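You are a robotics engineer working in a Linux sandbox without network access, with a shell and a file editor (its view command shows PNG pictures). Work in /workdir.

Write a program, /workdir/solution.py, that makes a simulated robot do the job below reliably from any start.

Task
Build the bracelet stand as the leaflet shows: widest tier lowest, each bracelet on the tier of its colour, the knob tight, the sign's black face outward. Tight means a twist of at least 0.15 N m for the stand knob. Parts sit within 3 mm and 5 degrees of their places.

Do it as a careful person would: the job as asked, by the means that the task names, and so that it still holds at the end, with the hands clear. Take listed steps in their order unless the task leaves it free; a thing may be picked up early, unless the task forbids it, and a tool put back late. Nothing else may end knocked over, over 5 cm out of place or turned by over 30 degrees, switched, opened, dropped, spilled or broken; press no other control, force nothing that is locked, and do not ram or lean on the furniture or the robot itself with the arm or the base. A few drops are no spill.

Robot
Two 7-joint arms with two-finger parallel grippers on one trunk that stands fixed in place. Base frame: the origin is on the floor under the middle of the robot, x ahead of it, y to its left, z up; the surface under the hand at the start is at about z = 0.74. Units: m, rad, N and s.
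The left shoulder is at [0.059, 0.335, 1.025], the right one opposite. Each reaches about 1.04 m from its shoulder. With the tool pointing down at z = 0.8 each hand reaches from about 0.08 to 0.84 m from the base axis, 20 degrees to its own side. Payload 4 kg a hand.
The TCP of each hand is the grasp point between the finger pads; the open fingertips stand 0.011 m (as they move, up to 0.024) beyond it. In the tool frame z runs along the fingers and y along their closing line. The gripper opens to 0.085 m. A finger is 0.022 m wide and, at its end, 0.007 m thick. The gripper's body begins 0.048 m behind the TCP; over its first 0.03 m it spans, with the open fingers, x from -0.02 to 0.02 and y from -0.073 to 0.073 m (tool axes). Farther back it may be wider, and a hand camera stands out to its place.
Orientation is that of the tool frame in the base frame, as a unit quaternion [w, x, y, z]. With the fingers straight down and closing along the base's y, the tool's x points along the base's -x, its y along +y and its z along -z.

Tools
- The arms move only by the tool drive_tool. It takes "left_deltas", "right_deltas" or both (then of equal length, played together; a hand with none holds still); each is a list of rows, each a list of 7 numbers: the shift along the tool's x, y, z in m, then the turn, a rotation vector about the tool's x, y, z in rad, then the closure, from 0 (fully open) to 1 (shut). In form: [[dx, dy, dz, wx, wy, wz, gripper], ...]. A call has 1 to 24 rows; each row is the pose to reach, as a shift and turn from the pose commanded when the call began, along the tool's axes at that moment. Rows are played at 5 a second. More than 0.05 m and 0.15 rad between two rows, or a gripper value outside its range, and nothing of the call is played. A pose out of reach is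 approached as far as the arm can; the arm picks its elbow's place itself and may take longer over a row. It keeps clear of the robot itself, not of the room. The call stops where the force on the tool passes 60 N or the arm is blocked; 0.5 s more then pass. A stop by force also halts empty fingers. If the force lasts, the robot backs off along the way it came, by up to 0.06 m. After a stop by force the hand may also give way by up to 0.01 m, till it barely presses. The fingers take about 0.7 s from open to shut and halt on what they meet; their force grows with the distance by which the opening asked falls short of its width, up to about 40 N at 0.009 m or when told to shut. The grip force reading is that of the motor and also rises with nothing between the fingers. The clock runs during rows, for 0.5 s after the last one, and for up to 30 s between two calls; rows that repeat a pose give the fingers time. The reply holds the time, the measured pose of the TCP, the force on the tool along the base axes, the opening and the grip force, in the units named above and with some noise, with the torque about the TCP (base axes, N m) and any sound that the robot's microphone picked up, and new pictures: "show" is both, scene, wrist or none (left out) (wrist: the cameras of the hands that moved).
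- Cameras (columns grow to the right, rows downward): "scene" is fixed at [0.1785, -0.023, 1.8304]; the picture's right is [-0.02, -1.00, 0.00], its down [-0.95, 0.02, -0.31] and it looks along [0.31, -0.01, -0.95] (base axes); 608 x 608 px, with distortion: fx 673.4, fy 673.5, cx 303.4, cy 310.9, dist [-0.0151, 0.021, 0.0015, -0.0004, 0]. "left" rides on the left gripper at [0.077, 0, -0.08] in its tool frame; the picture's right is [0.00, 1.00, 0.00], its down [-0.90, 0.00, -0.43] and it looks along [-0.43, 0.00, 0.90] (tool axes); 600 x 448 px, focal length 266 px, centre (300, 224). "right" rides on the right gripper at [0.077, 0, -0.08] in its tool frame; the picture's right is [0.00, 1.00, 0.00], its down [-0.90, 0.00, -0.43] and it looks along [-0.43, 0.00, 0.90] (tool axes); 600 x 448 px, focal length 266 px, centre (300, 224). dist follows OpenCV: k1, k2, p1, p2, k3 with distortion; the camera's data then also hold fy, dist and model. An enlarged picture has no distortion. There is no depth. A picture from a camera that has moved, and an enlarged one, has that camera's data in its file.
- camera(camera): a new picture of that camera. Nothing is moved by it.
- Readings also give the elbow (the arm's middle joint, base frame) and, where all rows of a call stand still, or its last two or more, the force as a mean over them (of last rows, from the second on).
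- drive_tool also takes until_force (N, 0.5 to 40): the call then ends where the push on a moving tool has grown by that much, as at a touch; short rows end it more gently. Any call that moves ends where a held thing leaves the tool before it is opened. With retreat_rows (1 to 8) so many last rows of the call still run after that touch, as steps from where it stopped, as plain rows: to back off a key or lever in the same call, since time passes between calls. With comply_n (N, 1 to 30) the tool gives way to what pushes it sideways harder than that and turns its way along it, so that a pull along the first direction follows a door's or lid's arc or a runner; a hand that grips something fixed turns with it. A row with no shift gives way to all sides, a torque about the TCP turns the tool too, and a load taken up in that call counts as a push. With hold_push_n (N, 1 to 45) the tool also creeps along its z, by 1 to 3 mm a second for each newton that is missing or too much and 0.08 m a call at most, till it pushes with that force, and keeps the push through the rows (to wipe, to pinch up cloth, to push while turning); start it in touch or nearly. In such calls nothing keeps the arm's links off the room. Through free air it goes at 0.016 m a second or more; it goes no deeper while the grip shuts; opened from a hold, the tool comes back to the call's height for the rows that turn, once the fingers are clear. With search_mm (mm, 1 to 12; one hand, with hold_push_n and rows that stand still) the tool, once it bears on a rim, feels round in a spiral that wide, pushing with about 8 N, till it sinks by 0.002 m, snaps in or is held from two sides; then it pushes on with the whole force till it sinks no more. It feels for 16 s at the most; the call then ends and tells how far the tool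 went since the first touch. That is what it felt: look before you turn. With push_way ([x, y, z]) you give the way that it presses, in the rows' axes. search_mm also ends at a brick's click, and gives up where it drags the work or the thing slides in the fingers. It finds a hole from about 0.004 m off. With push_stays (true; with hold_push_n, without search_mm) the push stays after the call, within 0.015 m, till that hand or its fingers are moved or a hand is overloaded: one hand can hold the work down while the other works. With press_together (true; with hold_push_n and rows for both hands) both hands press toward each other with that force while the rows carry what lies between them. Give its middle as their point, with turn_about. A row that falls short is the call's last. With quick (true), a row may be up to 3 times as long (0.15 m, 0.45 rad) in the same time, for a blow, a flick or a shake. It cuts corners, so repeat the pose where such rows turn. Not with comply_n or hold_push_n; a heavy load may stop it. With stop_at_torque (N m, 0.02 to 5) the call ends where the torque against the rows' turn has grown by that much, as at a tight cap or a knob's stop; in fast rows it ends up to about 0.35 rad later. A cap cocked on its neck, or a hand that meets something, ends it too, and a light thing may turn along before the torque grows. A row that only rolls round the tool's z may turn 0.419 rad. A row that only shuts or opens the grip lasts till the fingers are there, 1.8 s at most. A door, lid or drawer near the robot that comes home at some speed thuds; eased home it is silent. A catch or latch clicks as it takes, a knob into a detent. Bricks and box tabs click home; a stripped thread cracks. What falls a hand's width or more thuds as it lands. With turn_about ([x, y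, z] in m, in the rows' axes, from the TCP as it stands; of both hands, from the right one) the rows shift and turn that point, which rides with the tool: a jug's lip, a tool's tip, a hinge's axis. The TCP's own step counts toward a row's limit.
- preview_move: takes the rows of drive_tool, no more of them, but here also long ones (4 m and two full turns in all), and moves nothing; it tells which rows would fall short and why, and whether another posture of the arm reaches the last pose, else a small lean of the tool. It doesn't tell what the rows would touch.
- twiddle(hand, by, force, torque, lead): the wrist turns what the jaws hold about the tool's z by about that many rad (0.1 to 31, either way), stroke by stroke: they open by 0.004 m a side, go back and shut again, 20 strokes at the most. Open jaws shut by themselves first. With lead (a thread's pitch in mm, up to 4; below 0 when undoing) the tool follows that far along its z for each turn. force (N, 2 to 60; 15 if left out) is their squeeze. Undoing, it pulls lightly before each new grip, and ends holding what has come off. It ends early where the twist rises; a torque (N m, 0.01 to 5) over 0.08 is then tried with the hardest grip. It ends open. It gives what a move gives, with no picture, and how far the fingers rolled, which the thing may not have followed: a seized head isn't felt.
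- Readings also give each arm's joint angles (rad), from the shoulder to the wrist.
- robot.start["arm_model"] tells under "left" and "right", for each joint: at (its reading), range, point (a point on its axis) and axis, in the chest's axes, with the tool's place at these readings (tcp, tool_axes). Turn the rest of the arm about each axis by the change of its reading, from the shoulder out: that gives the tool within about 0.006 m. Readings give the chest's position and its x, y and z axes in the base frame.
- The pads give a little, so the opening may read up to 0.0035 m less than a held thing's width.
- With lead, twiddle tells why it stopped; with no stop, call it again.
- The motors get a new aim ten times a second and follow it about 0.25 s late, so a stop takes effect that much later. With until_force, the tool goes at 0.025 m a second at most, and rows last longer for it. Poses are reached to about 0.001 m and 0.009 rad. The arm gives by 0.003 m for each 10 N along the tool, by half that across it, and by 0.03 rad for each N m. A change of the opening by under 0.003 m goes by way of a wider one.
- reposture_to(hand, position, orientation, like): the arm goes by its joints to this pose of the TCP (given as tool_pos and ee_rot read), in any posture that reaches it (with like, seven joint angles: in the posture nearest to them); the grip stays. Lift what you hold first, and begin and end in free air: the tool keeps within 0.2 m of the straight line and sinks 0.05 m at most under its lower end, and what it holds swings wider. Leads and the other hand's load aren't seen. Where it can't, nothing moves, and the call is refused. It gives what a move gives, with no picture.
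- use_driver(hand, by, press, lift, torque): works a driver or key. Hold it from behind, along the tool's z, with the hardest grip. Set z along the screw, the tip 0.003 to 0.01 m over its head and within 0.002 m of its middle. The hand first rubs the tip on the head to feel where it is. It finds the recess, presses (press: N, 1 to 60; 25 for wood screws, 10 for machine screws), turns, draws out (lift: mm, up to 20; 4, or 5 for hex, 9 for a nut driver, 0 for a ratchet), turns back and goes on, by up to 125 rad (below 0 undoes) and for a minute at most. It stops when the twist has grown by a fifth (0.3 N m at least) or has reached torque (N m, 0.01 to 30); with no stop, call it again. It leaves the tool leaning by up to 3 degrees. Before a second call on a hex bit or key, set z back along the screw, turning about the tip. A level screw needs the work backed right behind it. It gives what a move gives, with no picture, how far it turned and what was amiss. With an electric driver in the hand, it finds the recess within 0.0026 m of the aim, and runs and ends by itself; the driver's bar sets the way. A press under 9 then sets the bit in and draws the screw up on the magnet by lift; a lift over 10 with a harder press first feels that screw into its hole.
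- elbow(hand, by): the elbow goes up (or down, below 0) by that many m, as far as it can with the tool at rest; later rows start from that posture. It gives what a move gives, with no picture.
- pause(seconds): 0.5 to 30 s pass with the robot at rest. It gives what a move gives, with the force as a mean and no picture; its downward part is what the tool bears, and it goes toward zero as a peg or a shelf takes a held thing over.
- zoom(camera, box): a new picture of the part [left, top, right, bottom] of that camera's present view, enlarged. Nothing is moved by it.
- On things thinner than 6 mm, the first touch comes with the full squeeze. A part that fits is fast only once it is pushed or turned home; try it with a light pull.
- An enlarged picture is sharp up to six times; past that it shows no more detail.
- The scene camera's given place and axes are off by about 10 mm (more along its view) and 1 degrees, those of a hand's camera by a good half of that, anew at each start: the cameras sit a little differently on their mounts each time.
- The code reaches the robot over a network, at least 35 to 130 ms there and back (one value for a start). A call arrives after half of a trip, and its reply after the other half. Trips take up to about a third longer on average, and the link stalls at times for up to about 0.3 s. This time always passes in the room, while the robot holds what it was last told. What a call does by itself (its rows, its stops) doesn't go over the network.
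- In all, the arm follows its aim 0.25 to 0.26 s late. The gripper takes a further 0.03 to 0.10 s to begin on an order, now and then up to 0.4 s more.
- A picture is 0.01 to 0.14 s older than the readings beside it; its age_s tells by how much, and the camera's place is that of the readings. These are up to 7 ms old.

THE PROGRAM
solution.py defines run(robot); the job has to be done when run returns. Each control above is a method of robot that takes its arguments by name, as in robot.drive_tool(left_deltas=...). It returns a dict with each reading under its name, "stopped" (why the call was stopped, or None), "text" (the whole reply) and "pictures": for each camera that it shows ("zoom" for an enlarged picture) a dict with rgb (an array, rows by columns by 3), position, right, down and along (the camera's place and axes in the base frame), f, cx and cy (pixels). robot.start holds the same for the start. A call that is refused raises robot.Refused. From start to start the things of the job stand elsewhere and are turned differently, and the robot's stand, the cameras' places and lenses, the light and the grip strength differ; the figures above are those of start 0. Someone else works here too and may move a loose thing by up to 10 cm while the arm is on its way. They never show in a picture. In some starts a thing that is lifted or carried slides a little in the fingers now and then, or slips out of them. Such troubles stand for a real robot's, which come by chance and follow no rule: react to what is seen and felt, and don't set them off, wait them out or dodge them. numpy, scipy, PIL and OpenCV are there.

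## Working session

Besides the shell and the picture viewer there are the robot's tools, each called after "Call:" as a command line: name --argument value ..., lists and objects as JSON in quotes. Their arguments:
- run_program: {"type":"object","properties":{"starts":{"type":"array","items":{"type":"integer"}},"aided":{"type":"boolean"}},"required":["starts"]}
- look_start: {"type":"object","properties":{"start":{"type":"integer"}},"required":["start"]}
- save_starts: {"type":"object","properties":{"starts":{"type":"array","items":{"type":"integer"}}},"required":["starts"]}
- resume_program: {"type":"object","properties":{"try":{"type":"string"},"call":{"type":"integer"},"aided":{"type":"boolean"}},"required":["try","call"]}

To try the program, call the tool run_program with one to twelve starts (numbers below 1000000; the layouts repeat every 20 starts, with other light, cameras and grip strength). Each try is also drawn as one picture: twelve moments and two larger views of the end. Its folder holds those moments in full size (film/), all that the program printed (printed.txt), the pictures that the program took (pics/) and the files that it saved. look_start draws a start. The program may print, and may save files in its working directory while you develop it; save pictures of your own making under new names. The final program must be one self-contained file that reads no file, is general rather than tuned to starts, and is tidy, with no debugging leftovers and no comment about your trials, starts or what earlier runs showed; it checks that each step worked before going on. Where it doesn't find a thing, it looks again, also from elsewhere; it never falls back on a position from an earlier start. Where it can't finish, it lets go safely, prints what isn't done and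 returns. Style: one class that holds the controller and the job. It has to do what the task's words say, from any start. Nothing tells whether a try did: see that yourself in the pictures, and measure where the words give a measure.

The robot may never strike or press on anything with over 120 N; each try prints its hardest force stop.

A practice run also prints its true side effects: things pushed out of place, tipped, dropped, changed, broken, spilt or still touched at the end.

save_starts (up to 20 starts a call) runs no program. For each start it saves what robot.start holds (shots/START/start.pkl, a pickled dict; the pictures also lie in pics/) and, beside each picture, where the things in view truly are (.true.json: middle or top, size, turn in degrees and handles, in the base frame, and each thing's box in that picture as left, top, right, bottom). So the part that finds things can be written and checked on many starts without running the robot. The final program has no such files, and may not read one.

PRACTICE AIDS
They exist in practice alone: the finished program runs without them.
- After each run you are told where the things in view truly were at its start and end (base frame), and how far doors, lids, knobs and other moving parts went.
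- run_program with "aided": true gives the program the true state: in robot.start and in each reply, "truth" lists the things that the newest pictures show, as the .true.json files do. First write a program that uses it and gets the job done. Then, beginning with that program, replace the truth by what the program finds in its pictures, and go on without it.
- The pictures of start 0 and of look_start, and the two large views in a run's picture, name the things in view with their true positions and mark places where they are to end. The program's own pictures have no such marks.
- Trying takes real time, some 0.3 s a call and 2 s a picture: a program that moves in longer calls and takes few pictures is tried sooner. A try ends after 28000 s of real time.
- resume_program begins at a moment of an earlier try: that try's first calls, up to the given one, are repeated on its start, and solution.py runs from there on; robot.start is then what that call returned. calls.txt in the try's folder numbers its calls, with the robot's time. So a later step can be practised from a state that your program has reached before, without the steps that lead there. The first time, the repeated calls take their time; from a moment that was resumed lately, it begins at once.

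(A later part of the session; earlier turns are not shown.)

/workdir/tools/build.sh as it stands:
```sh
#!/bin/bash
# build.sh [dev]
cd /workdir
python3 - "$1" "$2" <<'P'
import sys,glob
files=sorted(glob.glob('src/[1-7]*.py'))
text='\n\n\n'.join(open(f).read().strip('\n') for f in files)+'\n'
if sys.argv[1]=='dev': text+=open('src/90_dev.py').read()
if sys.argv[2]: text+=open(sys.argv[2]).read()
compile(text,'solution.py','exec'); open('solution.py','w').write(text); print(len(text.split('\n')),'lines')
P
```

```bash
cd /workdir && cat src/40_vision.py
```

```text
# ---------------------------------------------------------------- pictures

def picture_frame(picture):
    """The camera's pose as the picture gives it."""
    axes = np.array([picture["right"], picture["down"], picture["along"]]).T
    return pose(picture["position"], Rotation.from_matrix(axes).as_matrix())


def make_view(picture, camera, covers=()):
    """covers: (solids, pose) of the things known to stand in this view."""
    return Record(rgb=np.asarray(picture["rgb"], np.float32) + 1, camera=camera, covers=list(covers), channels={},
                  focal=np.array([picture["f"], picture.get("fy", picture["f"])]),
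                  centre=np.array([picture["cx"], picture["cy"]]) - 0.5, dist=picture.get("dist"))


def changed(record, **fields):
    return Record(**{**vars(record), **fields})


def project(view, points):
    """Pixel columns and rows; points behind the camera land far outside the picture."""
    local = (points - view.camera[:3, 3]) @ view.camera[:3, :3]
    flat = np.clip(local[..., :2] / np.maximum(local[..., 2:], 1e-4), -3, 3)
    if view.dist is not None:
        k1, k2, p1, p2, k3 = view.dist
        x, y = flat[..., 0], flat[..., 1]
        r2 = np.minimum(x * x + y * y, 1)
        gain = 1 + r2 * (k1 + r2 * (k2 + r2 * k3))
        flat = np.stack([x * gain + 2 * p1 * x * y + p2 * (r2 + 2 * x * x),
                         y * gain + 2 * p2 * x * y + p1 * (r2 + 2 * y * y)], -1)
    return flat * view.focal + view.centre


def sample(image, pixels):
    return cv2.remap(image, np.float32(pixels), None, cv2.INTER_LINEAR, borderMode=cv2.BORDER_REPLICATE)


def in_picture(view, pixels, border=2):
    return ((pixels > border) & (pixels < np.array(view.rgb.shape[1::-1]) - 1 - border)).all(-1)


def pixels_per_metre(view, point):
    return view.focal[0] / max((point - view.camera[:3, 3]) @ view.camera[:3, 2], 0.03)


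def table_colour(view, table_z):
    """The median of the greyish pixels on the work area, or of the whole picture if that is out of sight."""
    spots = np.mgrid[0.25:0.75:0.005, -0.42:0.4:0.005, table_z:table_z + 1].reshape(3, -1).T
    pixels = project(view, spots)
    column, row = pixels[in_picture(view, pixels)].astype(int).T
    colours = view.rgb[row, column]
    colours = colours[(colours.min(1) > 0.72 * colours.max(1)) & (colours.max(1) > 0.5 * np.median(view.rgb))]
    return np.median(colours if len(colours) > 200 else view.rgb.reshape(-1, 3), 0)


def covered_pixels(view, covers):
    """Marks the pixels that show these things."""
    mask = np.zeros(view.rgb.shape[:2], np.uint8)
    for solids, frame in covers:
        for solid in solids:
            hollow = solid.radii and solid.radii[0] > 0
            size = max(solid.high - solid.low)
            pixels = project(view, place(frame, skin(solid, size / 14))).astype(np.int32)
            if hollow:
                for pixel in pixels.tolist():
                    cv2.circle(mask, pixel, int(size / 20 * pixels_per_metre(view, frame[:3, 3])), 1, -1)
            else:
                cv2.fillConvexPoly(mask, cv2.convexHull(pixels), 1)
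    return mask


def texture(logs, scale):
    """Fine contrast in the direction that has least, so that lone edges don't count; scale is in pixels a millimetre."""
    fine = cv2.GaussianBlur(logs, (0, 0), max(0.3 * scale, 0.6))
    across, down = (cv2.Sobel(fine, -1, *order) * max(scale, 2) / 8 for order in ((1, 0), (0, 1)))
    a, b, c = (cv2.GaussianBlur(product, (0, 0), max(0.8 * scale, 1.1))
               for product in (across * across, across * down, down * down))
    return np.sqrt(np.maximum((a + c) / 2 - np.hypot((a - c) / 2, b), 0))


# ---------------------------------------------------------------- finding a part

CELL = 2 * MM


def top_view(view, centre, reach, table_z):
    """The picture laid on the level plane through centre: what its cells look like, and which are in sight."""
    steps = np.arange(-round(reach / CELL), round(reach / CELL) + 1) * CELL
    points = centre + np.stack([*np.meshgrid(steps, steps, indexing="ij"), np.zeros((len(steps),) * 2)], -1)
    pixels = project(view, points)
    scale = pixels_per_metre(view, centre)
    rgb = view.rgb / np.float32(table_colour(view, table_z))
    rough = texture(np.log(rgb.mean(-1) + 0.08), scale * MM)
    colours, rough = (sample(cv2.GaussianBlur(image, (0, 0), 0.35 * CELL * scale), pixels) for image in (rgb, rough))
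    top = Record(view=view, points=points, pixels=pixels, seen=np.float32(in_picture(view, pixels)))
    hide(top, view.covers)
    top.maps = material_maps(colours, rough, top.seen > 0)
    return top


def hide(top, covers):
    top.seen *= sample(covered_pixels(top.view, covers), top.pixels) == 0


def material_maps(rgb, rough, seen):
    """For each material, how much each cell looks like it (0 to 1)."""
    hue, saturation, value = cv2.split(cv2.cvtColor(rgb, cv2.COLOR_RGB2HSV))
    grey = ramp(saturation, 0.2, 0.12)
    plain = np.where(seen & (saturation < 0.14) & (value > 0.45), value, 1.0)
    lit = value / (cv2.medianBlur(np.uint8(np.clip(plain, 0, 2) * 127), 71) / np.float32(127))

    def tint(middle, width, least):
        off = 180 - np.abs(np.abs(hue - middle) - 180)
        return ramp(off, width + 6, width) * ramp(saturation, least - 0.08, least + 0.04)

    dark = ramp(lit, 0.9, 0.76) * ramp(lit, 0.12, 0.2) * ramp(saturation, 0.62, 0.52)
    maps = {"purple": tint(258, 22, 0.25), "teal": tint(189, 14, 0.3), "yellow": tint(50, 9, 0.46),
            "pink": tint(326, 20, 0.22), "white": grey * ramp(lit, 1.04, 1.14), "brass": tint(43, 12, 0.48),
            "wood": tint(38, 16, 0.15) * ramp(saturation, 0.56, 0.46) * ramp(lit, 0.55, 0.7),
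            "walnut": dark * np.maximum(tint(15, 20, 0.1), 0.6 * ramp(saturation, 0.3, 0.2)),
            "black": ramp(lit, 0.6, 0.45), "paper": grey * ramp(value, 1.08, 1.2),
            "clutter": np.maximum(ramp(saturation, 0.4, 0.5), ramp(value, 0.4, 0.3)),
            "slot": ramp(value / cv2.blur(value, (11, 11)), 0.9, 0.72)}
    maps.update({f"{colour} cord": maps[colour] for colour in TIER_COLOURS})
    maps["white cord"] = grey * ramp(rough, 0.02, 0.06) * ramp(lit, 0.45, 0.6)
    return {name: np.float32(values) for name, values in maps.items()}


def stencil(top, dots, frame):
    """The cells that each material of a part covers in a top view, and a band of cells round them."""
    eye, level = top.view.camera[:3, 3], top.points[0, 0, 2]
    points = place(frame, dots.points)
    flat = eye[:2] + (points[:, :2] - eye[:2]) * (eye[2] - level) / (eye[2] - points[:, 2:]) - frame[:2, 3]
    half = int(np.abs(flat).max() / CELL) + 6
    order = np.argsort(points[:, 2])
    row, column = (np.round(flat[order] / CELL).astype(int) + half).T
    image = np.full((2 * half + 1,) * 2, -1)
    image[row, column] = dots.labels[order]
    regions = {name: image == i for i, name in enumerate(dots.materials) if name and (image == i).sum() > 25}
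    body = np.uint8(image >= 0)
    return regions, cv2.dilate(body, np.ones((9, 9))) > cv2.dilate(body, np.ones((3, 3)))


def match_shape(top, dots, frames, reach, nearness=0.0):
    """The best match of a shape slid by up to reach from any of these poses: (score from 0 to 1, pose)."""
    distance = np.linalg.norm(top.points[..., :2] - frames[0][:2, 3], axis=-1)
    rows, columns = np.nonzero(distance <= reach)
    best = (0.0, frames[0])
    if not len(rows):
        return best
    first, last = np.array([rows.min(), columns.min()]), np.array([rows.max(), columns.max()]) + 1
    window = np.s_[first[0]:last[0], first[1]:last[1]]

    def total(image, kernel):
        end = last + len(kernel) - 1
        padded = np.pad(image * top.seen, len(kernel) // 2)[first[0]:end[0], first[1]:end[1]]
        return cv2.matchTemplate(padded, np.float32(kernel), cv2.TM_CCORR)

    for frame in frames:
        regions, around = stencil(top, dots, frame)
        main, *others = sorted(regions, key=lambda name: -regions[name].sum())
        body = regions[main] / regions[main].sum()
        score = total(top.maps[main], body - around / around.sum()) / np.maximum(total(np.float32(1), body), 0.6)
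        for name in others:
            score *= 0.3 + 0.7 * ramp(total(top.maps[name], regions[name] / regions[name].sum()), 0, 0.6)
        score *= (distance[window] <= reach) / (1 + nearness * distance[window])
        cell = np.unravel_index(np.argmax(score), score.shape)
        if score[cell] > best[0]:
            best = (float(score[cell]), pose(np.r_[top.points[window][cell][:2], frame[2, 3]], frame[:3, :3]))
    return best


def turned(frame, degrees):
    return [frame @ upright((0, 0, 0), angle * DEG) for angle in degrees]


def find(top, part, expected, reach, nearness=0.0):
    """Where a part stands within reach of the expected pose: (score, pose). A round one keeps its turn."""
    coarse, fine = {"base": (range(0, 360, 30), range(-186, 180, 6)), "holder": (range(0, 180, 30), range(0, 360, 6)),
                    "leaflet": ((-12, 0, 12), range(-10, 11, 2))}.get(part.kind, ((0,), (0,)))
    rough = match_shape(top, part.dots, turned(expected, coarse), reach, nearness)[1]
    return match_shape(top, part.dots, turned(rough, fine), 0.06 if len(fine) > 1 else 0.025)


# ---------------------------------------------------------------- measuring a part

def channels(view, point):
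    """The channels in which edges are sought, for things as far away as point."""
    scale = round(pixels_per_metre(view, point) * MM * 2) / 2
    if scale not in view.channels:
        logs = np.log(view.rgb + 12)
        rough = ramp(texture(logs.mean(-1), scale), 0.02, 0.08)
        view.channels[scale] = np.dstack([cv2.GaussianBlur(logs, (0, 0), 0.7), np.float32(rough)])
    return view.channels[scale]


def visible(view, solids, points, frame, outline=False, grown=-0.45 * MM):
    """Which points of a part can be seen; outline points also need the part not to lie behind them."""
    ray = place(inverse(frame), view.camera[:3, 3]) - points
    length = np.linalg.norm(ray, axis=1, keepdims=True)

    def along(steps):
        return points[:, None] + (ray / length)[:, None] * steps[..., None]

    steps = np.geomspace(0.7 * MM, 0.09, 45)[None]
    clear = ~inside(solids, along(steps), grown).any(1) & ~(outline & inside(solids, along(-steps), grown).any(1))
    far = place(frame, along(length * np.linspace(0.015, 0.9, 80)))
    for cover, cover_frame in view.covers:
        clear &= ~inside(cover, place(inverse(cover_frame), far), 1.5 * MM).any(1)
    return clear & in_picture(view, project(view, place(frame, points)), 4)


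def match_edges(view, part, frame, shown, reach):
    """Pairs the shown edge points with the strongest fitting edge within reach of each."""
    edges, scale = part.edges, pixels_per_metre(view, frame[:3, 3])
    span = max(round(reach * scale), 2)
    offsets = np.arange(-span - 0.5, span + 0.6, 0.5)
    pixels = project(view, place(frame, edges.points))
    tangent = project(view, place(frame, edges.points + edges.tangents * 0.1 * MM)) - pixels
    normal = tangent[:, ::-1] * [-1, 1] / np.maximum(np.linalg.norm(tangent, axis=1, keepdims=True), 1e-9)
    spots = pixels[:, None] + normal[:, None] * offsets[None, :, None]
    image, stride = channels(view, frame[:3, 3]), max(scale * MM, 1) if part.kind == "bracelet" else 1
    step = sample(image, spots + stride * normal[:, None]) - sample(image, spots - stride * normal[:, None])
    contrast = np.where(edges.contrast.any(1)[:, None], np.einsum("nkc,nc->nk", step, edges.contrast),
                        np.linalg.norm(step[..., :3], axis=-1))
    inner = contrast[:, 1:-1]
    peaks = inner * (inner >= contrast[:, :-2]) * (inner >= contrast[:, 2:])
    best = np.argmax(np.minimum(peaks, 0.4) * (1 - 0.5 * np.abs(offsets[1:-1]) / span), 1)
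    rows = np.arange(len(best))
    before, peak, after = (contrast[rows, best + k] for k in range(3))
    offset = offsets[best + 1] + 0.25 * np.clip((before - after) / np.minimum(before - 2 * peak + after, -1e-6), -2, 2)
    used = shown & (peaks[rows, best] > (0.2 if part.kind == "bracelet" else 0.04))
    return Record(points=edges.points[used], pixels=(pixels + normal * offset[:, None])[used], normal=normal[used],
                  weight=(edges.weight * ramp(peak, 0.02, 0.12))[used], scale=scale)


def fit(view, part, start, freedom, reach, pivot=None):
    """The pose at which a part's edges best meet the picture's: (pose, share of edges met).

    freedom: how far it may be from start, along and about the axes of pivot (or its own).
    reach: how far the first search for edges goes.
    """
    tolerance = (1.8 if part.kind == "bracelet" else 0.35) * MM
    pivot = start if pivot is None else pivot
    local, freedom, step = inverse(pivot) @ start, np.maximum(freedom, 1e-6), np.zeros(6)

    def errors(trial):
        pixels = project(view, place(nudged(pivot, trial) @ local, match.points))
        return ((pixels - match.pixels) * match.normal).sum(1) / match.scale

    for span in np.geomspace(reach, 2 * tolerance, 4):
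        frame = nudged(pivot, step) @ local
        shown = visible(view, part.solids, part.edges.points, frame, part.edges.outline)
        match = match_edges(view, part, frame, shown, span)
        if len(match.points) < 15:
            return start, 0.0
        spread = max(span / 2, tolerance)
        for _ in range(6):
            off = errors(step)
            slope = np.array([errors(step + d) - off for d in np.eye(6) * 1e-6]).T * 1e6
            weight = match.weight / (1 + (off / spread) ** 2) ** 2 / (4 * spread) ** 2
            step -= np.linalg.solve((slope.T * weight) @ slope + np.diag(freedom ** -2.0),
                                    slope.T @ (weight * off) + step / freedom ** 2)
    met = np.abs(errors(step)) < tolerance + 0.5 / match.scale
    possible = max(part.edges.weight[shown].sum(), 0.15 * part.edges.weight.sum())
    return nudged(pivot, step) @ local, match.weight[met].sum() / possible


def label_turn(view, tier, frame):
    """How far a tier is turned from frame, by the four labels on its rim; None if none shows."""
    radius, angles = tier.solids[0].radii[1] + 0.5 * MM, np.arange(0, 360, 0.25) * DEG
    outward = np.c_[np.cos(angles), np.sin(angles), 0 * angles]
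    rim = outward * radius + UP * np.linspace(2, 7, 11)[:, None, None] * MM
    strip = sample(np.log(view.rgb.mean(-1)), project(view, place(frame, rim)))
    ray = place(inverse(frame), view.camera[:3, 3]) - rim[0]
    facing = ramp((ray * outward).sum(1) / np.linalg.norm(ray, axis=1), 0.1, 0.35)
    facing *= visible(view, [], rim[0], frame)
    letter = int(5 * MM / radius / angles[1]) | 1
    ink = uniform_filter1d(grey_closing(strip, (1, letter), mode="wrap") - strip, 2, axis=0).max(0)
    ink = grey_closing(ink, letter, mode="wrap")
    strongest = (ink * facing).max()
    evidence = (facing * (ramp(ink / max(strongest, 1e-6), 0.2, 0.5) - 0.5)).reshape(4, -1).sum(0)
    scores = uniform_filter1d(evidence, int(LABEL_WIDTH / radius / angles[1]) | 1, mode="wrap")
    if strongest < 0.15 or scores.max() < 0.12:
        return None
    return wrapped(angles[np.argmax(scores)], np.pi / 2)


def knot_turn(view, bracelet, frame):
    """How far a bracelet is turned from frame, by its knot; None if that doesn't show."""
    loop, knot = bracelet.solids
    angles = np.arange(0, 360, 2) * DEG
    radii, heights = np.mgrid[loop.high[0] + 3 * MM:knot.high[0]:2 * MM, 5 * MM:15 * MM:4 * MM].reshape(2, -1, 1)
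    points = np.stack([radii * np.cos(angles), radii * np.sin(angles), heights + 0 * angles], -1)
    shown = visible(view, [loop], points.reshape(-1, 3), frame, True, 1.5 * MM).reshape(-1, len(angles))
    rough = sample(channels(view, frame[:3, 3]), project(view, place(frame, points)))[..., 3]
    scores = gaussian_filter1d((rough * shown).sum(0) / np.maximum(shown.sum(0), 2), 3, mode="wrap")
    return angles[np.argmax(scores)] if scores.max() > 0.3 else None


def adjust_camera(sightings, spots, loose, spread):
    """The correction of a camera's pose, and the spots, that best explain where its pictures show them.

    sightings: (view, index of a spot, its pixel). loose: how far the spots may be off along the table
    and how far the table's height. spread: how far the camera may be off (m, rad). Also gives each error in pixels.
    """
    def unpack(values):
        return values[:6], spots + np.c_[values[7:].reshape(-1, 2), np.full(len(spots), values[6])]

    def errors(values):
        step, moved = unpack(values)
        return np.array([project(changed(view, camera=nudged(view.camera, step)), moved[index]) - pixel
                         for view, index, pixel in sightings])

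    sizes = np.r_[np.repeat(spread, 3), loose[1], np.full(2 * len(spots), loose[0])]
    values = least_squares(lambda trial: np.r_[errors(trial).ravel() / 0.25, trial / sizes], 0 * sizes,
                           x_scale=sizes, loss="soft_l1").x
    return (*unpack(values), np.linalg.norm(errors(values), axis=1))
```

```bash
cd /workdir && cat src/50_plan.py src/90_dev.py; cat tools/dev.py
```

```text
# ---------------------------------------------------------------- reach and clearance

SIDE = {"left": 1, "right": -1}
UPPER_ARM, FOREARM, WRIST_TO_TCP = 0.4208, 0.3144, 0.3095
ELBOW_SWIVEL = 20 * DEG
REST_JOINTS = [-1.4, 0.3, -1.1, 1.6, 0.3, 1.4, 1.9]
TRUNK_CLOUD = np.mgrid[-0.1:0.15:0.003, -0.45:0.45:0.003, 0.9:1].reshape(3, -1).T
MAP_CELL, MAP_CORNER, MAP_SHAPE = 3 * MM, np.array([-0.2, -1.0]), (480, 660)
ROW_SHIFT, ROW_TURN, ROWS_A_CALL = 0.044, 0.12, 18


def unit(vectors):
    return vectors / np.maximum(np.linalg.norm(vectors, axis=-1, keepdims=True), 1e-9)


def dot(first, second):
    return (first * second).sum(-1)


def shoulder_of(hand):
    return np.array([0.06, 0.335 * SIDE[hand], 1.025])


def rest_pose(hand):
    return pose((0.33, 0.55 * SIDE[hand], 1.1), attitude(SIDE[hand] * np.pi / 2))


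def posture(hand, tools):
    """The elbow-up postures for these tool poses; strain is 0 at ease and 1 at a joint's limit."""
    shoulder, along = shoulder_of(hand), tools[..., :3, 2]
    wrist = tools[..., :3, 3] - WRIST_TO_TCP * along
    stretch = np.linalg.norm(wrist - shoulder, axis=-1)
    ray = unit(wrist - shoulder)
    leftward = unit(np.cross(UP, ray))
    out = np.cos(ELBOW_SWIVEL) * np.cross(ray, leftward) + np.sin(ELBOW_SWIVEL) * SIDE[hand] * leftward
    foot = (UPPER_ARM ** 2 - FOREARM ** 2 + stretch ** 2) / (2 * stretch)
    elbow = shoulder + ray * foot[..., None] + out * np.sqrt(np.maximum(UPPER_ARM ** 2 - foot ** 2, 0))[..., None]
    forearm = unit(wrist - elbow)
    hinge = unit(np.cross(forearm, along))
    twist = np.arccos(np.clip(dot(hinge, np.cross(out, ray)), -1, 1))
    bend = np.arccos(np.clip(dot(forearm, along), -1, 1))
    roll = np.arctan2(dot(hinge, tools[..., :3, 0]), -dot(hinge, tools[..., :3, 1]))
    limits = ((stretch, 0.66, 0.722), (stretch, 0.36, 0.27), (twist, 1.3, 2.1), (bend, 1.7, 1.98), (bend, 0.55, 0.2),
              (np.abs(roll), 2.1, 2.8))
    strain = np.max([(value - easy) / (limit - easy) for value, easy, limit in limits], 0).clip(0)
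    return Record(effort=2 * strain ** 2 + 20 * (strain > 1), roll=roll, elbow=elbow, wrist=wrist)


def map_cells(points):
    cells = np.clip(((points[..., :2] - MAP_CORNER) / MAP_CELL).astype(int), 0, np.array(MAP_SHAPE) - 1)
    return cells[..., 0], cells[..., 1]


def height_map(points):
    heights = np.zeros(MAP_SHAPE, np.float32)
    points = points[np.argsort(points[:, 2])]
    heights[map_cells(points)] = points[:, 2]
    return heights


def widened(heights, margin):
    size = 2 * round(margin / MAP_CELL) + 1
    return cv2.dilate(heights, cv2.getStructuringElement(cv2.MORPH_ELLIPSE, (size, size))) + min(margin, 0.015)


def rise_needed(heights, hand, body, tool):
    """How far the tool has to rise for the hand's body and the forearm to be over the heights."""
    arm = posture(hand, tool)
    points = np.vstack([place(tool, body), np.linspace(arm.wrist, arm.elbow, 30) - 0.07 * UP])
    return (heights[map_cells(points)] - points[:, 2]).max()


def crowding(heights, body):
    """A function that gives the cost of a tool pose: the nearer to things, the more."""
    maps = [(widened(heights, margin * MM), cost) for margin, cost in ((21, 0), (12, 0.5), (6, 2), (3, 5))]
    return lambda hand, tool: next((cost for wide, cost in maps if rise_needed(wide, hand, body, tool) <= 0), 30)


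def cheapest(costs, more_cost):
    """The index with the least cost, where the slow more_cost(*index) is added only as far as needed."""
    best = (np.inf, None)
    for flat in np.argsort(costs, axis=None)[:400]:
        index = np.unravel_index(flat, costs.shape)
        if costs[index] >= best[0]:
            break
        best = min(best, (costs[index] + more_cost(*index), index), key=lambda pair: pair[0])
    return best[1]


def swing(hand, start, goal, angle, ease):
    """Poses from start to goal round the shoulder, yawing by angle; ease under 1 changes the reach early."""
    centre = shoulder_of(hand) * [1, 1, 0]
    (x0, y0, z0), (x1, y1, z1) = start[:3, 3] - centre, goal[:3, 3] - centre
    tilt = turn_vector(start[:3, :3].T @ turn(-UP * angle) @ goal[:3, :3])
    count = int(max(apart(start, goal) / 0.035, np.hypot(angle, np.linalg.norm(tilt)) / 0.11)) + 2
    path = []
    for share in np.linspace(0, 1, count):
        eased = share ** ease if ease >= 1 else 1 - (1 - share) ** (1 / ease)
        radius = np.interp(eased, (0, 1), (np.hypot(x0, y0), np.hypot(x1, y1)))
        bearing = np.interp(share, (0, 1), (np.arctan2(y0, x0), np.arctan2(y1, x1)))
        position = centre + [radius * np.cos(bearing), radius * np.sin(bearing), z0 + (z1 - z0) * share]
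        path.append(pose(position, turn(UP * angle * share) @ start[:3, :3] @ turn(tilt * share)))


def route(hand, start, goal, body, heights):
    """The easiest way from start to goal that keeps the body over the heights."""
    short = wrapped(tool_yaw(goal) - tool_yaw(start))
    options = []
    for angle in (short, short - np.copysign(2 * np.pi, short)):
        for ease in (1, 0.4, 2.5):
            path = swing(hand, start, goal, angle, ease)
            needed = path[:, 2, 3] + [max(rise_needed(heights, hand, body, tool), 0) for tool in path]
            rows = np.arange(len(path))
            path[:, 2, 3] = (needed - 0.035 * np.maximum(np.abs(rows - rows[:, None]) - 1, 0)).max(1)
            cost = posture(hand, path).effort.max() + 0.02 * len(path) + 3 * (path[:, 2, 3].max() - 1) + 0.1 * (ease != 1)
            options.append((cost, list(path)))
            if posture(hand, path).effort.max() < 1:
                break
    path = min(options, key=lambda option: option[0])[1]
    # A pose is repeated where the way bends, since the arm follows late and would cut the corner.
    if apart(start, path[0]) > 0.005:
        path.insert(0, path[0])
    return path + [path[-1]] * int(apart(goal, path[-1]) > 0.005) + [goal]


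def in_rows(poses):
    """The poses after the first, with as many between them as the limits of a row ask for."""
    rows = []
    for first, second in zip(poses, poses[1:]):
        step = difference(first, second)
        count = int(max(np.linalg.norm(step[:3]) / ROW_SHIFT, np.linalg.norm(step[3:]) / ROW_TURN)) + 1
        rows += [nudged(first, step * (i + 1) / count) for i in range(count)]
    return rows


def grasp_at(point, rotation, width):
    """The tool pose whose pads hold this point near their tips."""
    return pose(point - rotation[:, 2] * (fingertip(width) - 7 * MM), rotation)


def grasps_of(part):
    """The tool poses that hold a part, in its own frame, and what each costs."""
    options = []
    if part.kind == "sign":
        for side in (-1, 1):
            for lean in (45, 50, 55, 60, 65):
                grasp = grasp_at(np.array([0, 20 * side, 36]) * MM, attitude(side * np.pi / 2, -lean * DEG), part.width)
                options.append((grasp, 0.01 * lean))
    else:
        for yaw in np.arange(0, 360, 10) * DEG:
            off_knot = abs(np.sin(yaw)) if part.kind == "bracelet" else 0
            for tilt in np.array((0,) if part.kind == "knob" else (0, -12, 12, -24, 24)) * DEG:
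                height = part.floor + 7 * MM * np.cos(tilt) + 9 * MM * abs(np.sin(tilt))
                if off_knot < 0.8:
                    options.append((grasp_at(UP * height, attitude(yaw, tilt), part.width), 6 * tilt ** 2 + 0.5 * off_knot))
    return tuple(np.array(column) for column in zip(*options))


def aimed(spot, yaw, tilt, distance, right=0.0, down=0.0):
    """The tool pose whose camera sees a spot from this distance, off its axis by these slopes."""
    rotation = attitude(yaw, tilt)
    ray = unit(CAMERA_AXIS + [0, right, 0] + down * np.cross(CAMERA_AXIS, [0, 1, 0]))
    return pose(spot - rotation @ (CAMERA_PLACE + distance * ray), rotation)


def vantage(part, tools, rise=0.07):
    """From where a hand that holds a part for these placing poses sees the stand past it."""
    result = np.array(tools)
    across, along = result[..., :3, 0], result[..., :3, 2]
    if part.kind == "sign":
        result[..., 2, 3] += part.entry + rise
    else:
        back = (part.entry + rise + CAMERA_PLACE[0] * across[..., 2:]) / along[..., 2:]
        result[..., :3, 3] += back * along - CAMERA_PLACE[0] * across
    return result




# ================================================================ development hooks
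import pickle, time, functools, os, traceback
DEV = Record(truth={}, calls=0, log=[], fits=[], builder=None, depth=0, pic=0)
TN = lambda p: {'base': 'stand base', 'knob': 'stand knob', 'sign': 'size sign', 'sign holder': 'size sign', 'leaflet': 'bracelet stand leaflet'}.get(p.name, p.name.replace(' bracelet', ' sample bracelet'))
def truepose(p):
    t = DEV.truth.get(TN(p))
    if t is None: return None
    y = np.radians(t['yaw']); c = np.array([*t['centre'][:2], t['foot_top_z'][0]])
    if p.kind in ('base', 'sign', 'holder', 'leaflet'): y += np.pi / 2
    T = upright(c, y)
    off = {'base': (0.019, 0, 0), 'bracelet': (-0.0022, 0, 0.002), 'leaflet': (-0.0965, 0, 0), 'holder': (0, 0, -0.004)}.get(p.kind, (0, 0, 0))
    return T @ pose(off)
def r1(v, k=1): return '[' + ' '.join('%.*f' % (k, x) for x in np.ravel(v)) + ']'
def err(p, frame):
    T = truepose(p)
    if T is None or frame is None: return ''
    return 'err%s yaw%+.1f tilt %.0f/%s' % (r1((frame - T)[:3, 3] * 1e3), np.degrees(wrapped(yaw_of(frame) - yaw_of(T), 2 * np.pi / p.repeats)), np.degrees(lean_of(frame)), DEV.truth[TN(p)]['tilt'])
def say(*a):
    with open('dev.txt', 'a') as f: print('%4d %6.1f' % (DEV.calls, DEV.builder.readings.get('clock', 0)), *a, file=f)
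def take_truth(r):
    t = r.get('truth') or []
    for x in (t if isinstance(t, list) else t.get('things', [])): DEV.truth[x['name']] = x
_call = StandBuilder.call
def call(self, control, **a):
    t0 = time.time()
    try: r = _call(self, control, **a)
    except RuntimeError as e: say('REFUSED', e); raise
    DEV.calls += 1; take_truth(r)
    if r.get('pictures'): DEV.pic = DEV.calls
    DEV.log.append(dict(n=DEV.calls, control=control, args=a, real=time.time() - t0, reply={k: v for k, v in r.items() if k != 'pictures'}))
    more = extra(r)
    if control not in ('camera', 'zoom') and more and not ('changed by as much' in more and '|' not in more): say('  ', control, 'says:', more[:300])
    return r
StandBuilder.call = call
_make_view = make_view
def make_view(*a, **k):
    v = _make_view(*a, **k); v.n = DEV.pic; return v
_fit = fit
def fit(view, part, start, free, reach, pivot=None):
    found, share = _fit(view, part, start, free, reach, pivot)
    say('   fit', part.name, 'pic', view.n, 'share %.2f' % share, 'moved', r1((found - start)[:3, 3] * 1e3), err(part, found))
    DEV.fits.append(dict(n=view.n, part=part.name, view={k: v for k, v in vars(view).items() if k not in ('rgb', 'channels')}, start=start, free=free, reach=reach, pivot=pivot, found=found, share=share, truth=truepose(part), t=DEV.truth.get(TN(part))))
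    return found, share
_adjust = adjust_camera
def adjust_camera(sightings, spots, loose, spread):
    step, moved, errors = _adjust(sightings, spots, loose, spread)
    say('   adjust', r1(step[:3] * 1e3, 2), r1(np.degrees(step[3:]), 2), 'z %.4f' % moved[0, 2], 'px', r1(errors, 2))
    return step, moved, errors
def traced(name, after=None):
    inner = getattr(StandBuilder, name)
    def outer(self, *a, **k):
        try: r = inner(self, *a, **k)
        except RuntimeError as e:
            if not getattr(e, 'said', 0): say('!!', name, e); e.said = 1
            raise
        if after: say(name, after(self, r, *a))
        return r
    setattr(StandBuilder, name, outer)
def state(s, h): return '%s %s w%.1f F%s' % (h, r1(s.tool(h)[:3, 3] * 1e3), s.width(h) * 1e3, r1(s.readings[h + '_force']))
def surveyed(s, r):
    bad = [(t.name, None if t.pose is None else int(apart(t.pose, truepose(t)) * 1e3)) for t in s.things if t.pose is None or (truepose(t) is not None and t.kind != 'leaflet' and apart(t.pose, truepose(t)) > 0.006)]
    return 'off: %s clutter %d' % (bad, len(s.clutter))
traced('survey', surveyed)
traced('plan', lambda s, r, p, hands: '%s: %s yaw %.0f lean %.0f seat %.0f' % (p.name, r[0], np.degrees(tool_yaw(p.pose @ r[1])), 180 - np.degrees(lean_of(r[1])), np.degrees(yaw_of(r[2]))))
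traced('measure', lambda s, r, h, p, g: p.name + ' ' + err(p, p.pose))
traced('settle', lambda s, r, h, g, tol: 'left %s %.2f deg' % (r1((s.tool(h) - g)[:3, 3] * 1e3), np.degrees(np.linalg.norm(difference(s.tool(h), g)[3:]))))
traced('lower', lambda s, r, h, *a: '%s %s' % (r, state(s, h)))
traced('grip', lambda s, r, h, o: state(s, h) + ' gf %.0f' % s.readings[h + '_gripper_force'])
traced('measure_held', lambda s, r, h, v: 'local %s lean %.1f' % (r1(s.held.local[:3, 3] * 1e3), np.degrees(lean_of(s.held.part.pose))))
for name in ('set_down', 'work_in'): traced(name, lambda s, r, h, p, g: '%s off %s' % (r, r1((s.tool(h) - g)[:3, 3] * 1e3)))
traced('start_thread', lambda s, r, h, g: '%s off %s' % (r, r1((s.tool(h) - g)[:3, 3] * 1e3)))
def inspected(s, r, h, p, seat, g):
    T, B = truepose(p), truepose(s.base); o = difference(s.base.pose @ seat, p.pose)
    seen = '== %s %s seen %s %s' % (p.name, r, r1(o[:3] * 1e3), r1(np.degrees(o[3:])))
    if T is None or B is None: return seen
    d = inverse(B @ seat) @ T
    return '%s TRUE off seat %s yaw %.0f tilt %s; base %s' % (seen, r1(d[:3, 3] * 1e3), np.degrees(wrapped(yaw_of(d), 2 * np.pi / p.repeats)), DEV.truth[TN(p)]['tilt'], r1(B[:2, 3] * 1e3, 0))
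traced('inspect', inspected)
for name in ('play', 'insert', 'tighten', 'look_around', 'measure_stand', 'move', 'pick', 'calibrate', 'mount_part', 'travel'): traced(name)
_mount = StandBuilder.mount_part
def mount_part(self, part):
    if part.mounted: return
    pickle.dump(dict(calls=DEV.calls, vars={k: v for k, v in vars(self).items() if k != 'robot'}, start=self.robot.start), open('state_%d.pkl' % DEV.calls, 'wb')) if DEV_STATES else None
    say('==== begin', part.name, 'cpu %.0f real %.0f' % (time.process_time(), time.time() - DEV.t0))
    return _mount(self, part)
StandBuilder.mount_part = mount_part
class Proxy:
    def __init__(s, robot, start): s._r, s.start = robot, start
    def __getattr__(s, k): return getattr(s._r, k)
def restore(robot, path):
    S = pickle.load(open(path, 'rb')); b = StandBuilder(Proxy(robot, S['start'])); V = S['vars']
    for k in ('commanded', 'opening', 'mount', 'table_z', 'doubt', 'clutter', 'readings'): setattr(b, k, V[k])
    old = {t.name: t for t in V['things']}
    for t in b.things:
        if t.name in old: t.pose, t.mounted = old[t.name].pose, old[t.name].mounted
    DEV.calls = S['calls']; b.prepare = lambda: None
    return b
def truth_now(b, *parts):
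    b.call('camera', camera='scene')
    say('   truth', *['%s %s yaw %s tilt %s;' % (p.name, DEV.truth[TN(p)]['centre'], DEV.truth[TN(p)]['yaw'], DEV.truth[TN(p)]['tilt']) for p in parts])
def extra(r): return ' | '.join(l for l in r['text'].split('\n') if not l.startswith(('left_', 'right_', 'chest', 'clock', 'left joints', 'right joints')))
def run(robot):
    global ATTEMPTS
    DEV.t0 = time.time(); b = DEV.builder = restore(robot, DEV_RESUME) if DEV_RESUME else StandBuilder(robot); take_truth(robot.start)
    ATTEMPTS = DEV_ATTEMPTS or ATTEMPTS
    try: experiment(b)
    except Exception: traceback.print_exc()
    finally:
        say('end cpu %.0f real %.0f' % (time.process_time(), time.time() - DEV.t0))
        pickle.dump(dict(log=DEV.log, fits=DEV.fits), open('log.pkl', 'wb'))
def experiment(b): b.build()
DEV_ATTEMPTS, DEV_STATES, DEV_RESUME = 4, True, None
import pickle,json,time,glob
exec(''.join(open(f).read() for f in sorted(glob.glob('/workdir/src/[1-7]*.py'))))
TN=lambda p:{'base':'stand base','knob':'stand knob','sign':'size sign','sign holder':'size sign','leaflet':'bracelet stand leaflet'}.get(p.name,p.name.replace(' bracelet',' sample bracelet'))
def truepose(p,t):
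    y=np.radians(t['yaw']); c=np.array([*t['centre'][:2],t['foot_top_z'][0]])
    if p.kind in('base','sign','holder','leaflet'): y+=np.pi/2
    T=upright(c,y)
    if p.kind=='base': T=T@pose((0.019,0,0))
    if p.kind=='bracelet': T=T@pose((-0.0022,0,0.002))
    if p.kind=='leaflet': T=T@pose((-0.0965,0,0))
    if p.kind=='holder': T=T@pose((0,0,-0.004))
    return T
def overlay(view,items,scale=1,white=200):
    im=np.clip(view.rgb*(white if view.rgb.max()<10 else 1),0,255).astype(np.uint8)
    im=cv2.resize(im,None,fx=scale,fy=scale,interpolation=cv2.INTER_CUBIC)
    for part,frame,col in items:
        v=visible(view,part.solids,part.edges.points,frame,part.edges.outline)
        for p in project(view,place(frame,part.edges.points[v])):
            cv2.circle(im,tuple(int(x) for x in np.round((p+0.5)*scale-0.5)),0 if scale<2 else 1,col,-1)
    return im
def save(name,im): cv2.imwrite(name,im[...,::-1])
def sheet(name,ims,cols):
    h=max(i.shape[0] for i in ims); w=max(i.shape[1] for i in ims); rows=-(-len(ims)//cols)
    S=np.zeros((rows*h,cols*w,3),np.uint8)
    for k,i in enumerate(ims): S[k//cols*h:k//cols*h+i.shape[0],k%cols*w:k%cols*w+i.shape[1]]=i
    save(name,S)
def label(im,s): cv2.putText(im,s,(3,14),0,0.5,(255,0,0),1); return im
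PARTS={p.name:p for p in [make_base(),make_disc(),make_knob(),make_sign(),make_holder()]+[make_tier(i) for i in range(5)]+[make_bracelet(i) for i in range(5)]}
import os
def load(run):
    d=glob.glob(f'/workdir/runs/{run}*')[0]; D=pickle.load(open(d+'/log.pkl','rb'))
    files=sorted((f for f in glob.glob(d+'/pics/*.png') if not os.path.basename(f).startswith('000')),key=lambda f:int(os.path.basename(f).split('_')[0]))
    ns=[e['n'] for e in D['log'] if e['control'] in('camera','zoom')]
    D['files']=dict(zip(ns[::-1],files[::-1]))
    for f in D['fits']: f['file']=D['files'].get(f['n'])
    return D
def view_of(f): return Record(rgb=cv2.imread(f['file'])[...,::-1].astype(np.float32)+1,channels={},**f['view'])
def r1(v,k=1): return '['+' '.join('%.*f'%(k,x) for x in np.ravel(v))+']'
def crop(view,items,point,rad,size=400):
    c=project(view,point); r=rad*pixels_per_metre(view,point); k=size/(2*r)
    M=np.array([[k,0,size/2-k*c[0]],[0,k,size/2-k*c[1]]]); im=cv2.warpAffine(np.clip(view.rgb,0,255).astype(np.uint8),M,(size,size),flags=cv2.INTER_CUBIC)
    for part,frame,col in items:
        v=visible(view,part.solids,part.edges.points,frame,part.edges.outline)
        for p in project(view,place(frame,part.edges.points[v]))*k+M[:,2]: cv2.circle(im,tuple(int(round(x)) for x in p),1,col,-1)
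    return im
```

```bash
cd /workdir && tools/build.sh dev
```

```text
1472 lines
```

Call:
run_program --starts '[2,3]' --aided true

```text
start 2: the program ran to its end; ended at 1214 s after 470 calls; force stops 0; side effects: none; picture: runs/012_start2/film.png
truly, at the start (base frame, m): stand base middle [0.435, 0.057, 0.757], turned -96.0 degrees; purple tier middle [0.287, 0.358, 0.761], turned -107.0 degrees; purple sample bracelet middle [0.396, -0.227, 0.749], turned 118.0 degrees; teal tier middle [0.454, -0.082, 0.761], turned -86.0 degrees; teal sample bracelet middle [0.304, 0.208, 0.749], turned 126.0 degrees; yellow tier middle [0.443, 0.246, 0.761], turned 1.0 degrees; yellow sample bracelet middle [0.255, -0.043, 0.749], turned 16.0 degrees; pink tier middle [0.225, -0.196, 0.761], turned -158.0 degrees; pink sample bracelet middle [0.454, 0.375, 0.749], turned 151.0 degrees; white tier middle [0.556, 0.256, 0.771], turned 174.0 degrees; white sample bracelet middle [0.52, -0.251, 0.749], turned -158.0 degrees; top disc middle [0.583, -0.054, 0.749], turned 100.0 degrees; size sign middle [0.558, 0.125, 0.77], turned -90.0 degrees; stand knob middle [0.272, 0.044, 0.75], turned 35.0 degrees; bracelet stand leaflet middle [0.789, 0.11, 0.873], turned -80.0 degrees; red buckle socket middle [0.521, -0.423, 0.746], turned -175.0 degrees
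truly, at the end (base frame, m): stand base middle [0.435, 0.057, 0.757], turned -96.0 degrees; purple tier middle [0.454, 0.055, 0.785], turned -98.0 degrees; purple sample bracelet middle [0.455, 0.054, 0.782], turned -10.0 degrees; teal tier middle [0.454, 0.055, 0.818], turned -97.0 degrees; teal sample bracelet middle [0.456, 0.055, 0.815], turned -10.0 degrees; yellow tier middle [0.454, 0.055, 0.851], turned -8.0 degrees; yellow sample bracelet middle [0.456, 0.054, 0.848], turned -7.0 degrees; pink tier middle [0.454, 0.055, 0.884], turned -97.0 degrees; pink sample bracelet middle [0.456, 0.053, 0.881], turned -6.0 degrees; white tier middle [0.454, 0.055, 0.927], turned 172.0 degrees; top disc middle [0.453, 0.055, 0.938], turned 101.0 degrees; size sign middle [0.558, 0.125, 0.77], turned -90.0 degrees; stand knob middle [0.454, 0.055, 0.957], turned -39.0 degrees; red buckle socket middle [0.521, -0.423, 0.746], turned -175.0 degrees; cuff loom bed middle [0.554, -0.7, 0.761], turned -90.0 degrees; long post middle [0.62, -0.515, 0.77], turned -95.0 degrees
white tier: it isn't where it was seen
sign: the left hand fell short (None)
sign: the left hand fell short (None)
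sign: the left hand fell short (None)
sign: the left hand fell short (None)
Stopped: gave up on the sign. Not done: sign

start 3: the program ran to its end; ended at 490 s after 248 calls; force stops 0; side effects: none; picture: runs/012_start3/film.png
truly, at the start (base frame, m): stand base middle [0.53, -0.089, 0.757], turned -96.0 degrees; purple tier middle [0.493, 0.211, 0.761], turned 40.0 degrees; purple sample bracelet middle [0.536, -0.401, 0.749], turned 69.0 degrees; teal tier middle [0.538, -0.261, 0.761], turned -84.0 degrees; teal sample bracelet middle [0.346, -0.044, 0.749], turned 3.0 degrees; yellow tier middle [0.516, 0.062, 0.761], turned 100.0 degrees; yellow sample bracelet middle [0.392, -0.287, 0.749], turned -134.0 degrees; pink tier middle [0.379, -0.465, 0.761], turned 86.0 degrees; pink sample bracelet middle [0.34, 0.102, 0.749], turned 159.0 degrees; white tier middle [0.67, 0.153, 0.771], turned 54.0 degrees; white sample bracelet middle [0.76, -0.451, 0.749], turned 10.0 degrees; top disc middle [0.668, -0.271, 0.749], turned 92.0 degrees; size sign middle [0.658, -0.025, 0.77], turned -90.0 degrees; stand knob middle [0.379, -0.133, 0.75], turned -40.0 degrees
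truly, at the end (base frame, m): stand base middle [0.53, -0.089, 0.757], turned -96.0 degrees; purple tier middle [0.549, -0.091, 0.785], turned 84.0 degrees; teal tier middle [0.549, -0.091, 0.818], turned -96.0 degrees; teal sample bracelet middle [0.345, -0.043, 0.749], turned 3.0 degrees; yellow tier middle [0.516, 0.062, 0.761], turned 100.0 degrees; yellow sample bracelet middle [0.392, -0.287, 0.749], turned -134.0 degrees; pink tier middle [0.379, -0.465, 0.761], turned 86.0 degrees; pink sample bracelet middle [0.34, 0.102, 0.749], turned 159.0 degrees; white tier middle [0.67, 0.153, 0.771], turned 54.0 degrees; white sample bracelet middle [0.76, -0.451, 0.749], turned 10.0 degrees; top disc middle [0.668, -0.271, 0.749], turned 92.0 degrees; size sign middle [0.658, -0.025, 0.77], turned -90.0 degrees; stand knob middle [0.379, -0.133, 0.75], turned -40.0 degrees
teal bracelet: the stand isn't where it was
teal bracelet: the stand isn't where it was
teal bracelet: the stand isn't where it was
teal bracelet: the stand isn't where it was
Stopped: gave up on the teal bracelet. Not done: teal bracelet, yellow tier, yellow bracelet, pink tier, pink bracelet, white tier, white bracelet, top disc, knob, sign
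```

```bash
cd /workdir && grep -E '==|!!|end cpu|says' runs/012_start2/dev.txt | cut -c1-230; echo; grep -E '==|!!|end cpu|says' runs/012_start3/dev.txt | cut -c1-230
```

```text
  57  141.1 ==== begin purple tier cpu 39 real 180
  84  197.6 inspect == purple tier True seen [-0.1 0.1 -0.3] [-0.0 -0.3 0.1] TRUE off seat [0.1 -0.0 0.0] yaw 0 tilt 0; base [454 55]
  86  205.7 ==== begin purple bracelet cpu 50 real 251
 114  252.4 inspect == purple bracelet True seen [-0.5 0.4 -1.5] [0.0 -0.0 -0.2] TRUE off seat [-1.0 -0.9 -0.2] yaw -1 tilt 0; base [454 55]
 116  264.8 ==== begin teal tier cpu 64 real 325
 141  306.9 inspect == teal tier True seen [-0.5 0.6 -0.9] [0.2 -0.3 -0.1] TRUE off seat [0.0 1.0 0.0] yaw 0 tilt 0; base [454 55]
 143  314.7 ==== begin teal bracelet cpu 77 real 395
 170  365.4 inspect == teal bracelet True seen [0.7 0.9 -1.7] [0.2 -0.2 -0.2] TRUE off seat [-0.2 1.3 -0.2] yaw -2 tilt 0; base [454 55]
 172  378.4 ==== begin yellow tier cpu 91 real 470
 199  422.0 inspect == yellow tier True seen [0.4 0.0 -0.3] [-0.2 -0.1 0.2] TRUE off seat [0.0 1.0 0.0] yaw -1 tilt 0; base [454 55]
 201  428.3 ==== begin yellow bracelet cpu 104 real 528
 228  476.5 inspect == yellow bracelet True seen [0.2 0.8 -0.7] [0.2 0.2 1.9] TRUE off seat [0.9 0.3 -0.2] yaw 0 tilt 0; base [454 55]
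 230  487.2 ==== begin pink tier cpu 118 real 593
 256  532.7 inspect == pink tier True seen [0.4 -0.2 0.1] [-0.4 -0.2 -0.1] TRUE off seat [1.1 -1.0 0.0] yaw -1 tilt 0; base [454 55]
 258  544.9 ==== begin pink bracelet cpu 131 real 661
 286  594.7 inspect == pink bracelet True seen [0.4 -0.9 -0.5] [0.1 -0.2 1.7] TRUE off seat [1.0 -0.7 -0.2] yaw 0 tilt 0; base [454 55]
 288  602.0 ==== begin white tier cpu 143 real 740
 293  617.2 !! measure it isn't where it was seen
 295  622.1 ==== begin white tier cpu 152 real 770
 319  663.3 inspect == white tier True seen [-0.3 -0.1 0.8] [-0.1 0.3 0.2] TRUE off seat [0.0 1.0 0.0] yaw -1 tilt 0; base [454 55]
 321  669.6 ==== begin white bracelet cpu 164 real 840
 350  720.6 inspect == white bracelet True seen [0.3 0.2 -0.2] [0.1 0.1 -0.2] TRUE off seat [0.9 0.3 -0.2] yaw 0 tilt 0; base [454 55]
 352  728.5 ==== begin top disc cpu 176 real 920
 379  775.4 inspect == top disc True seen [-0.5 -0.5 -0.1] [0.0 0.3 0.1] TRUE off seat [0.1 -0.0 0.0] yaw 4 tilt 0; base [454 55]
 381  781.5 ==== begin knob cpu 188 real 996
 402  835.2    drive_tool says: the right tool went since the first touch: [0.0001, 0.0005, -0.0014]
 407  904.8    twiddle says: fingers rolled: 15.882 | strokes: 6
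 408  976.9    twiddle says: fingers rolled: 15.882 | strokes: 6
 409 1015.0    twiddle says: fingers rolled: 4.712 | strokes: 4 | stopped: the twist at the wrist rose to the torque asked for
 420 1028.0 inspect == knob True seen [-0.0 0.0 0.8] [-0.0 -0.0 45.0] TRUE off seat [0.1 0.1 0.0] yaw -3 tilt 0; base [454 55]
 422 1039.0 ==== begin sign cpu 199 real 1571
 431 1065.8    drive_tool says: left hand out of reach, approached as far as the arm can: row 17 (row 17: joint 6, 7 at its end (1 is at the shoulder); short by 0.003 m and 0.14 rad)
 432 1066.6    drive_tool says: left hand out of reach, approached as far as the arm can: row 1 (row 1: joint 6, 7 at its end (1 is at the shoulder); short by 0.002 m and 0.105 rad)
 432 1066.6 !! move the left hand fell short (None)
 433 1067.4    drive_tool says: left hand out of reach, approached as far as the arm can: row 1 (row 1: joint 6, 7 at its end (1 is at the shoulder); short by 0.022 m and 0.0 rad)
 434 1082.9 ==== begin sign cpu 210 real 1616
 443 1109.4    drive_tool says: left hand out of reach, approached as far as the arm can: row 17 (row 17: joint 6, 7 at its end (1 is at the shoulder); short by 0.004 m and 0.14 rad)
 444 1110.2    drive_tool says: left hand out of reach, approached as far as the arm can: row 1 (row 1: joint 6, 7 at its end (1 is at the shoulder); short by 0.002 m and 0.105 rad)
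 444 1110.2 !! move the left hand fell short (None)
 445 1111.0    drive_tool says: left hand out of reach, approached as far as the arm can: row 1 (row 1: joint 6, 7 at its end (1 is at the shoulder); short by 0.022 m and 0.0 rad)
 446 1126.5 ==== begin sign cpu 219 real 1663
 455 1153.2    drive_tool says: left hand out of reach, approached as far as the arm can: row 17 (row 17: joint 6, 7 at its end (1 is at the shoulder); short by 0.003 m and 0.14 rad)
 456 1154.0    drive_tool says: left hand out of reach, approached as far as the arm can: row 1 (row 1: joint 6, 7 at its end (1 is at the shoulder); short by 0.002 m and 0.105 rad)
 456 1154.0 !! move the left hand fell short (None)
 457 1154.8    drive_tool says: left hand out of reach, approached as far as the arm can: row 1 (row 1: joint 6, 7 at its end (1 is at the shoulder); short by 0.022 m and 0.0 rad)
 458 1170.2 ==== begin sign cpu 229 real 1709
 467 1196.7    drive_tool says: left hand out of reach, approached as far as the arm can: row 17 (row 17: joint 6, 7 at its end (1 is at the shoulder); short by 0.003 m and 0.14 rad)
 468 1197.5    drive_tool says: left hand out of reach, approached as far as the arm can: row 1 (row 1: joint 6, 7 at its end (1 is at the shoulder); short by 0.002 m and 0.105 rad)
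 468 1197.5 !! move the left hand fell short (None)
 469 1198.3    drive_tool says: left hand out of reach, approached as far as the arm can: row 1 (row 1: joint 6, 7 at its end (1 is at the shoulder); short by 0.022 m and 0.0 rad)
 470 1214.0 end cpu 238 real 1760

  57  129.8 ==== begin purple tier cpu 40 real 170
  81  176.9 inspect == purple tier True seen [0.1 -0.0 0.0] [-0.2 0.1 0.1] TRUE off seat [-0.0 -0.1 0.0] yaw 0 tilt 0; base [549 -91]
  83  185.9 ==== begin purple bracelet cpu 51 real 231
 109  229.5 inspect == purple bracelet True seen [0.2 -0.2 -1.0] [-0.1 -0.2 0.2] TRUE off seat [-0.0 -0.7 -0.2] yaw -2 tilt 0; base [549 -91]
 111  241.0 ==== begin teal tier cpu 61 real 299
 137  281.2 inspect == teal tier True seen [0.2 0.3 -1.2] [-0.2 -0.3 -0.0] TRUE off seat [0.1 -0.0 0.0] yaw 0 tilt 0; base [549 -91]
 139  288.2 ==== begin teal bracelet cpu 72 real 368
 159  320.0 !! measure_stand the stand isn't where it was
 166  337.8 ==== begin teal bracelet cpu 81 real 435
 187  370.9 !! measure_stand the stand isn't where it was
 194  389.1 ==== begin teal bracelet cpu 91 real 491
 215  422.3 !! measure_stand the stand isn't where it was
 222  440.4 ==== begin teal bracelet cpu 100 real 545
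 241  471.7 !! measure_stand the stand isn't where it was
 248  489.6 end cpu 110 real 598
```

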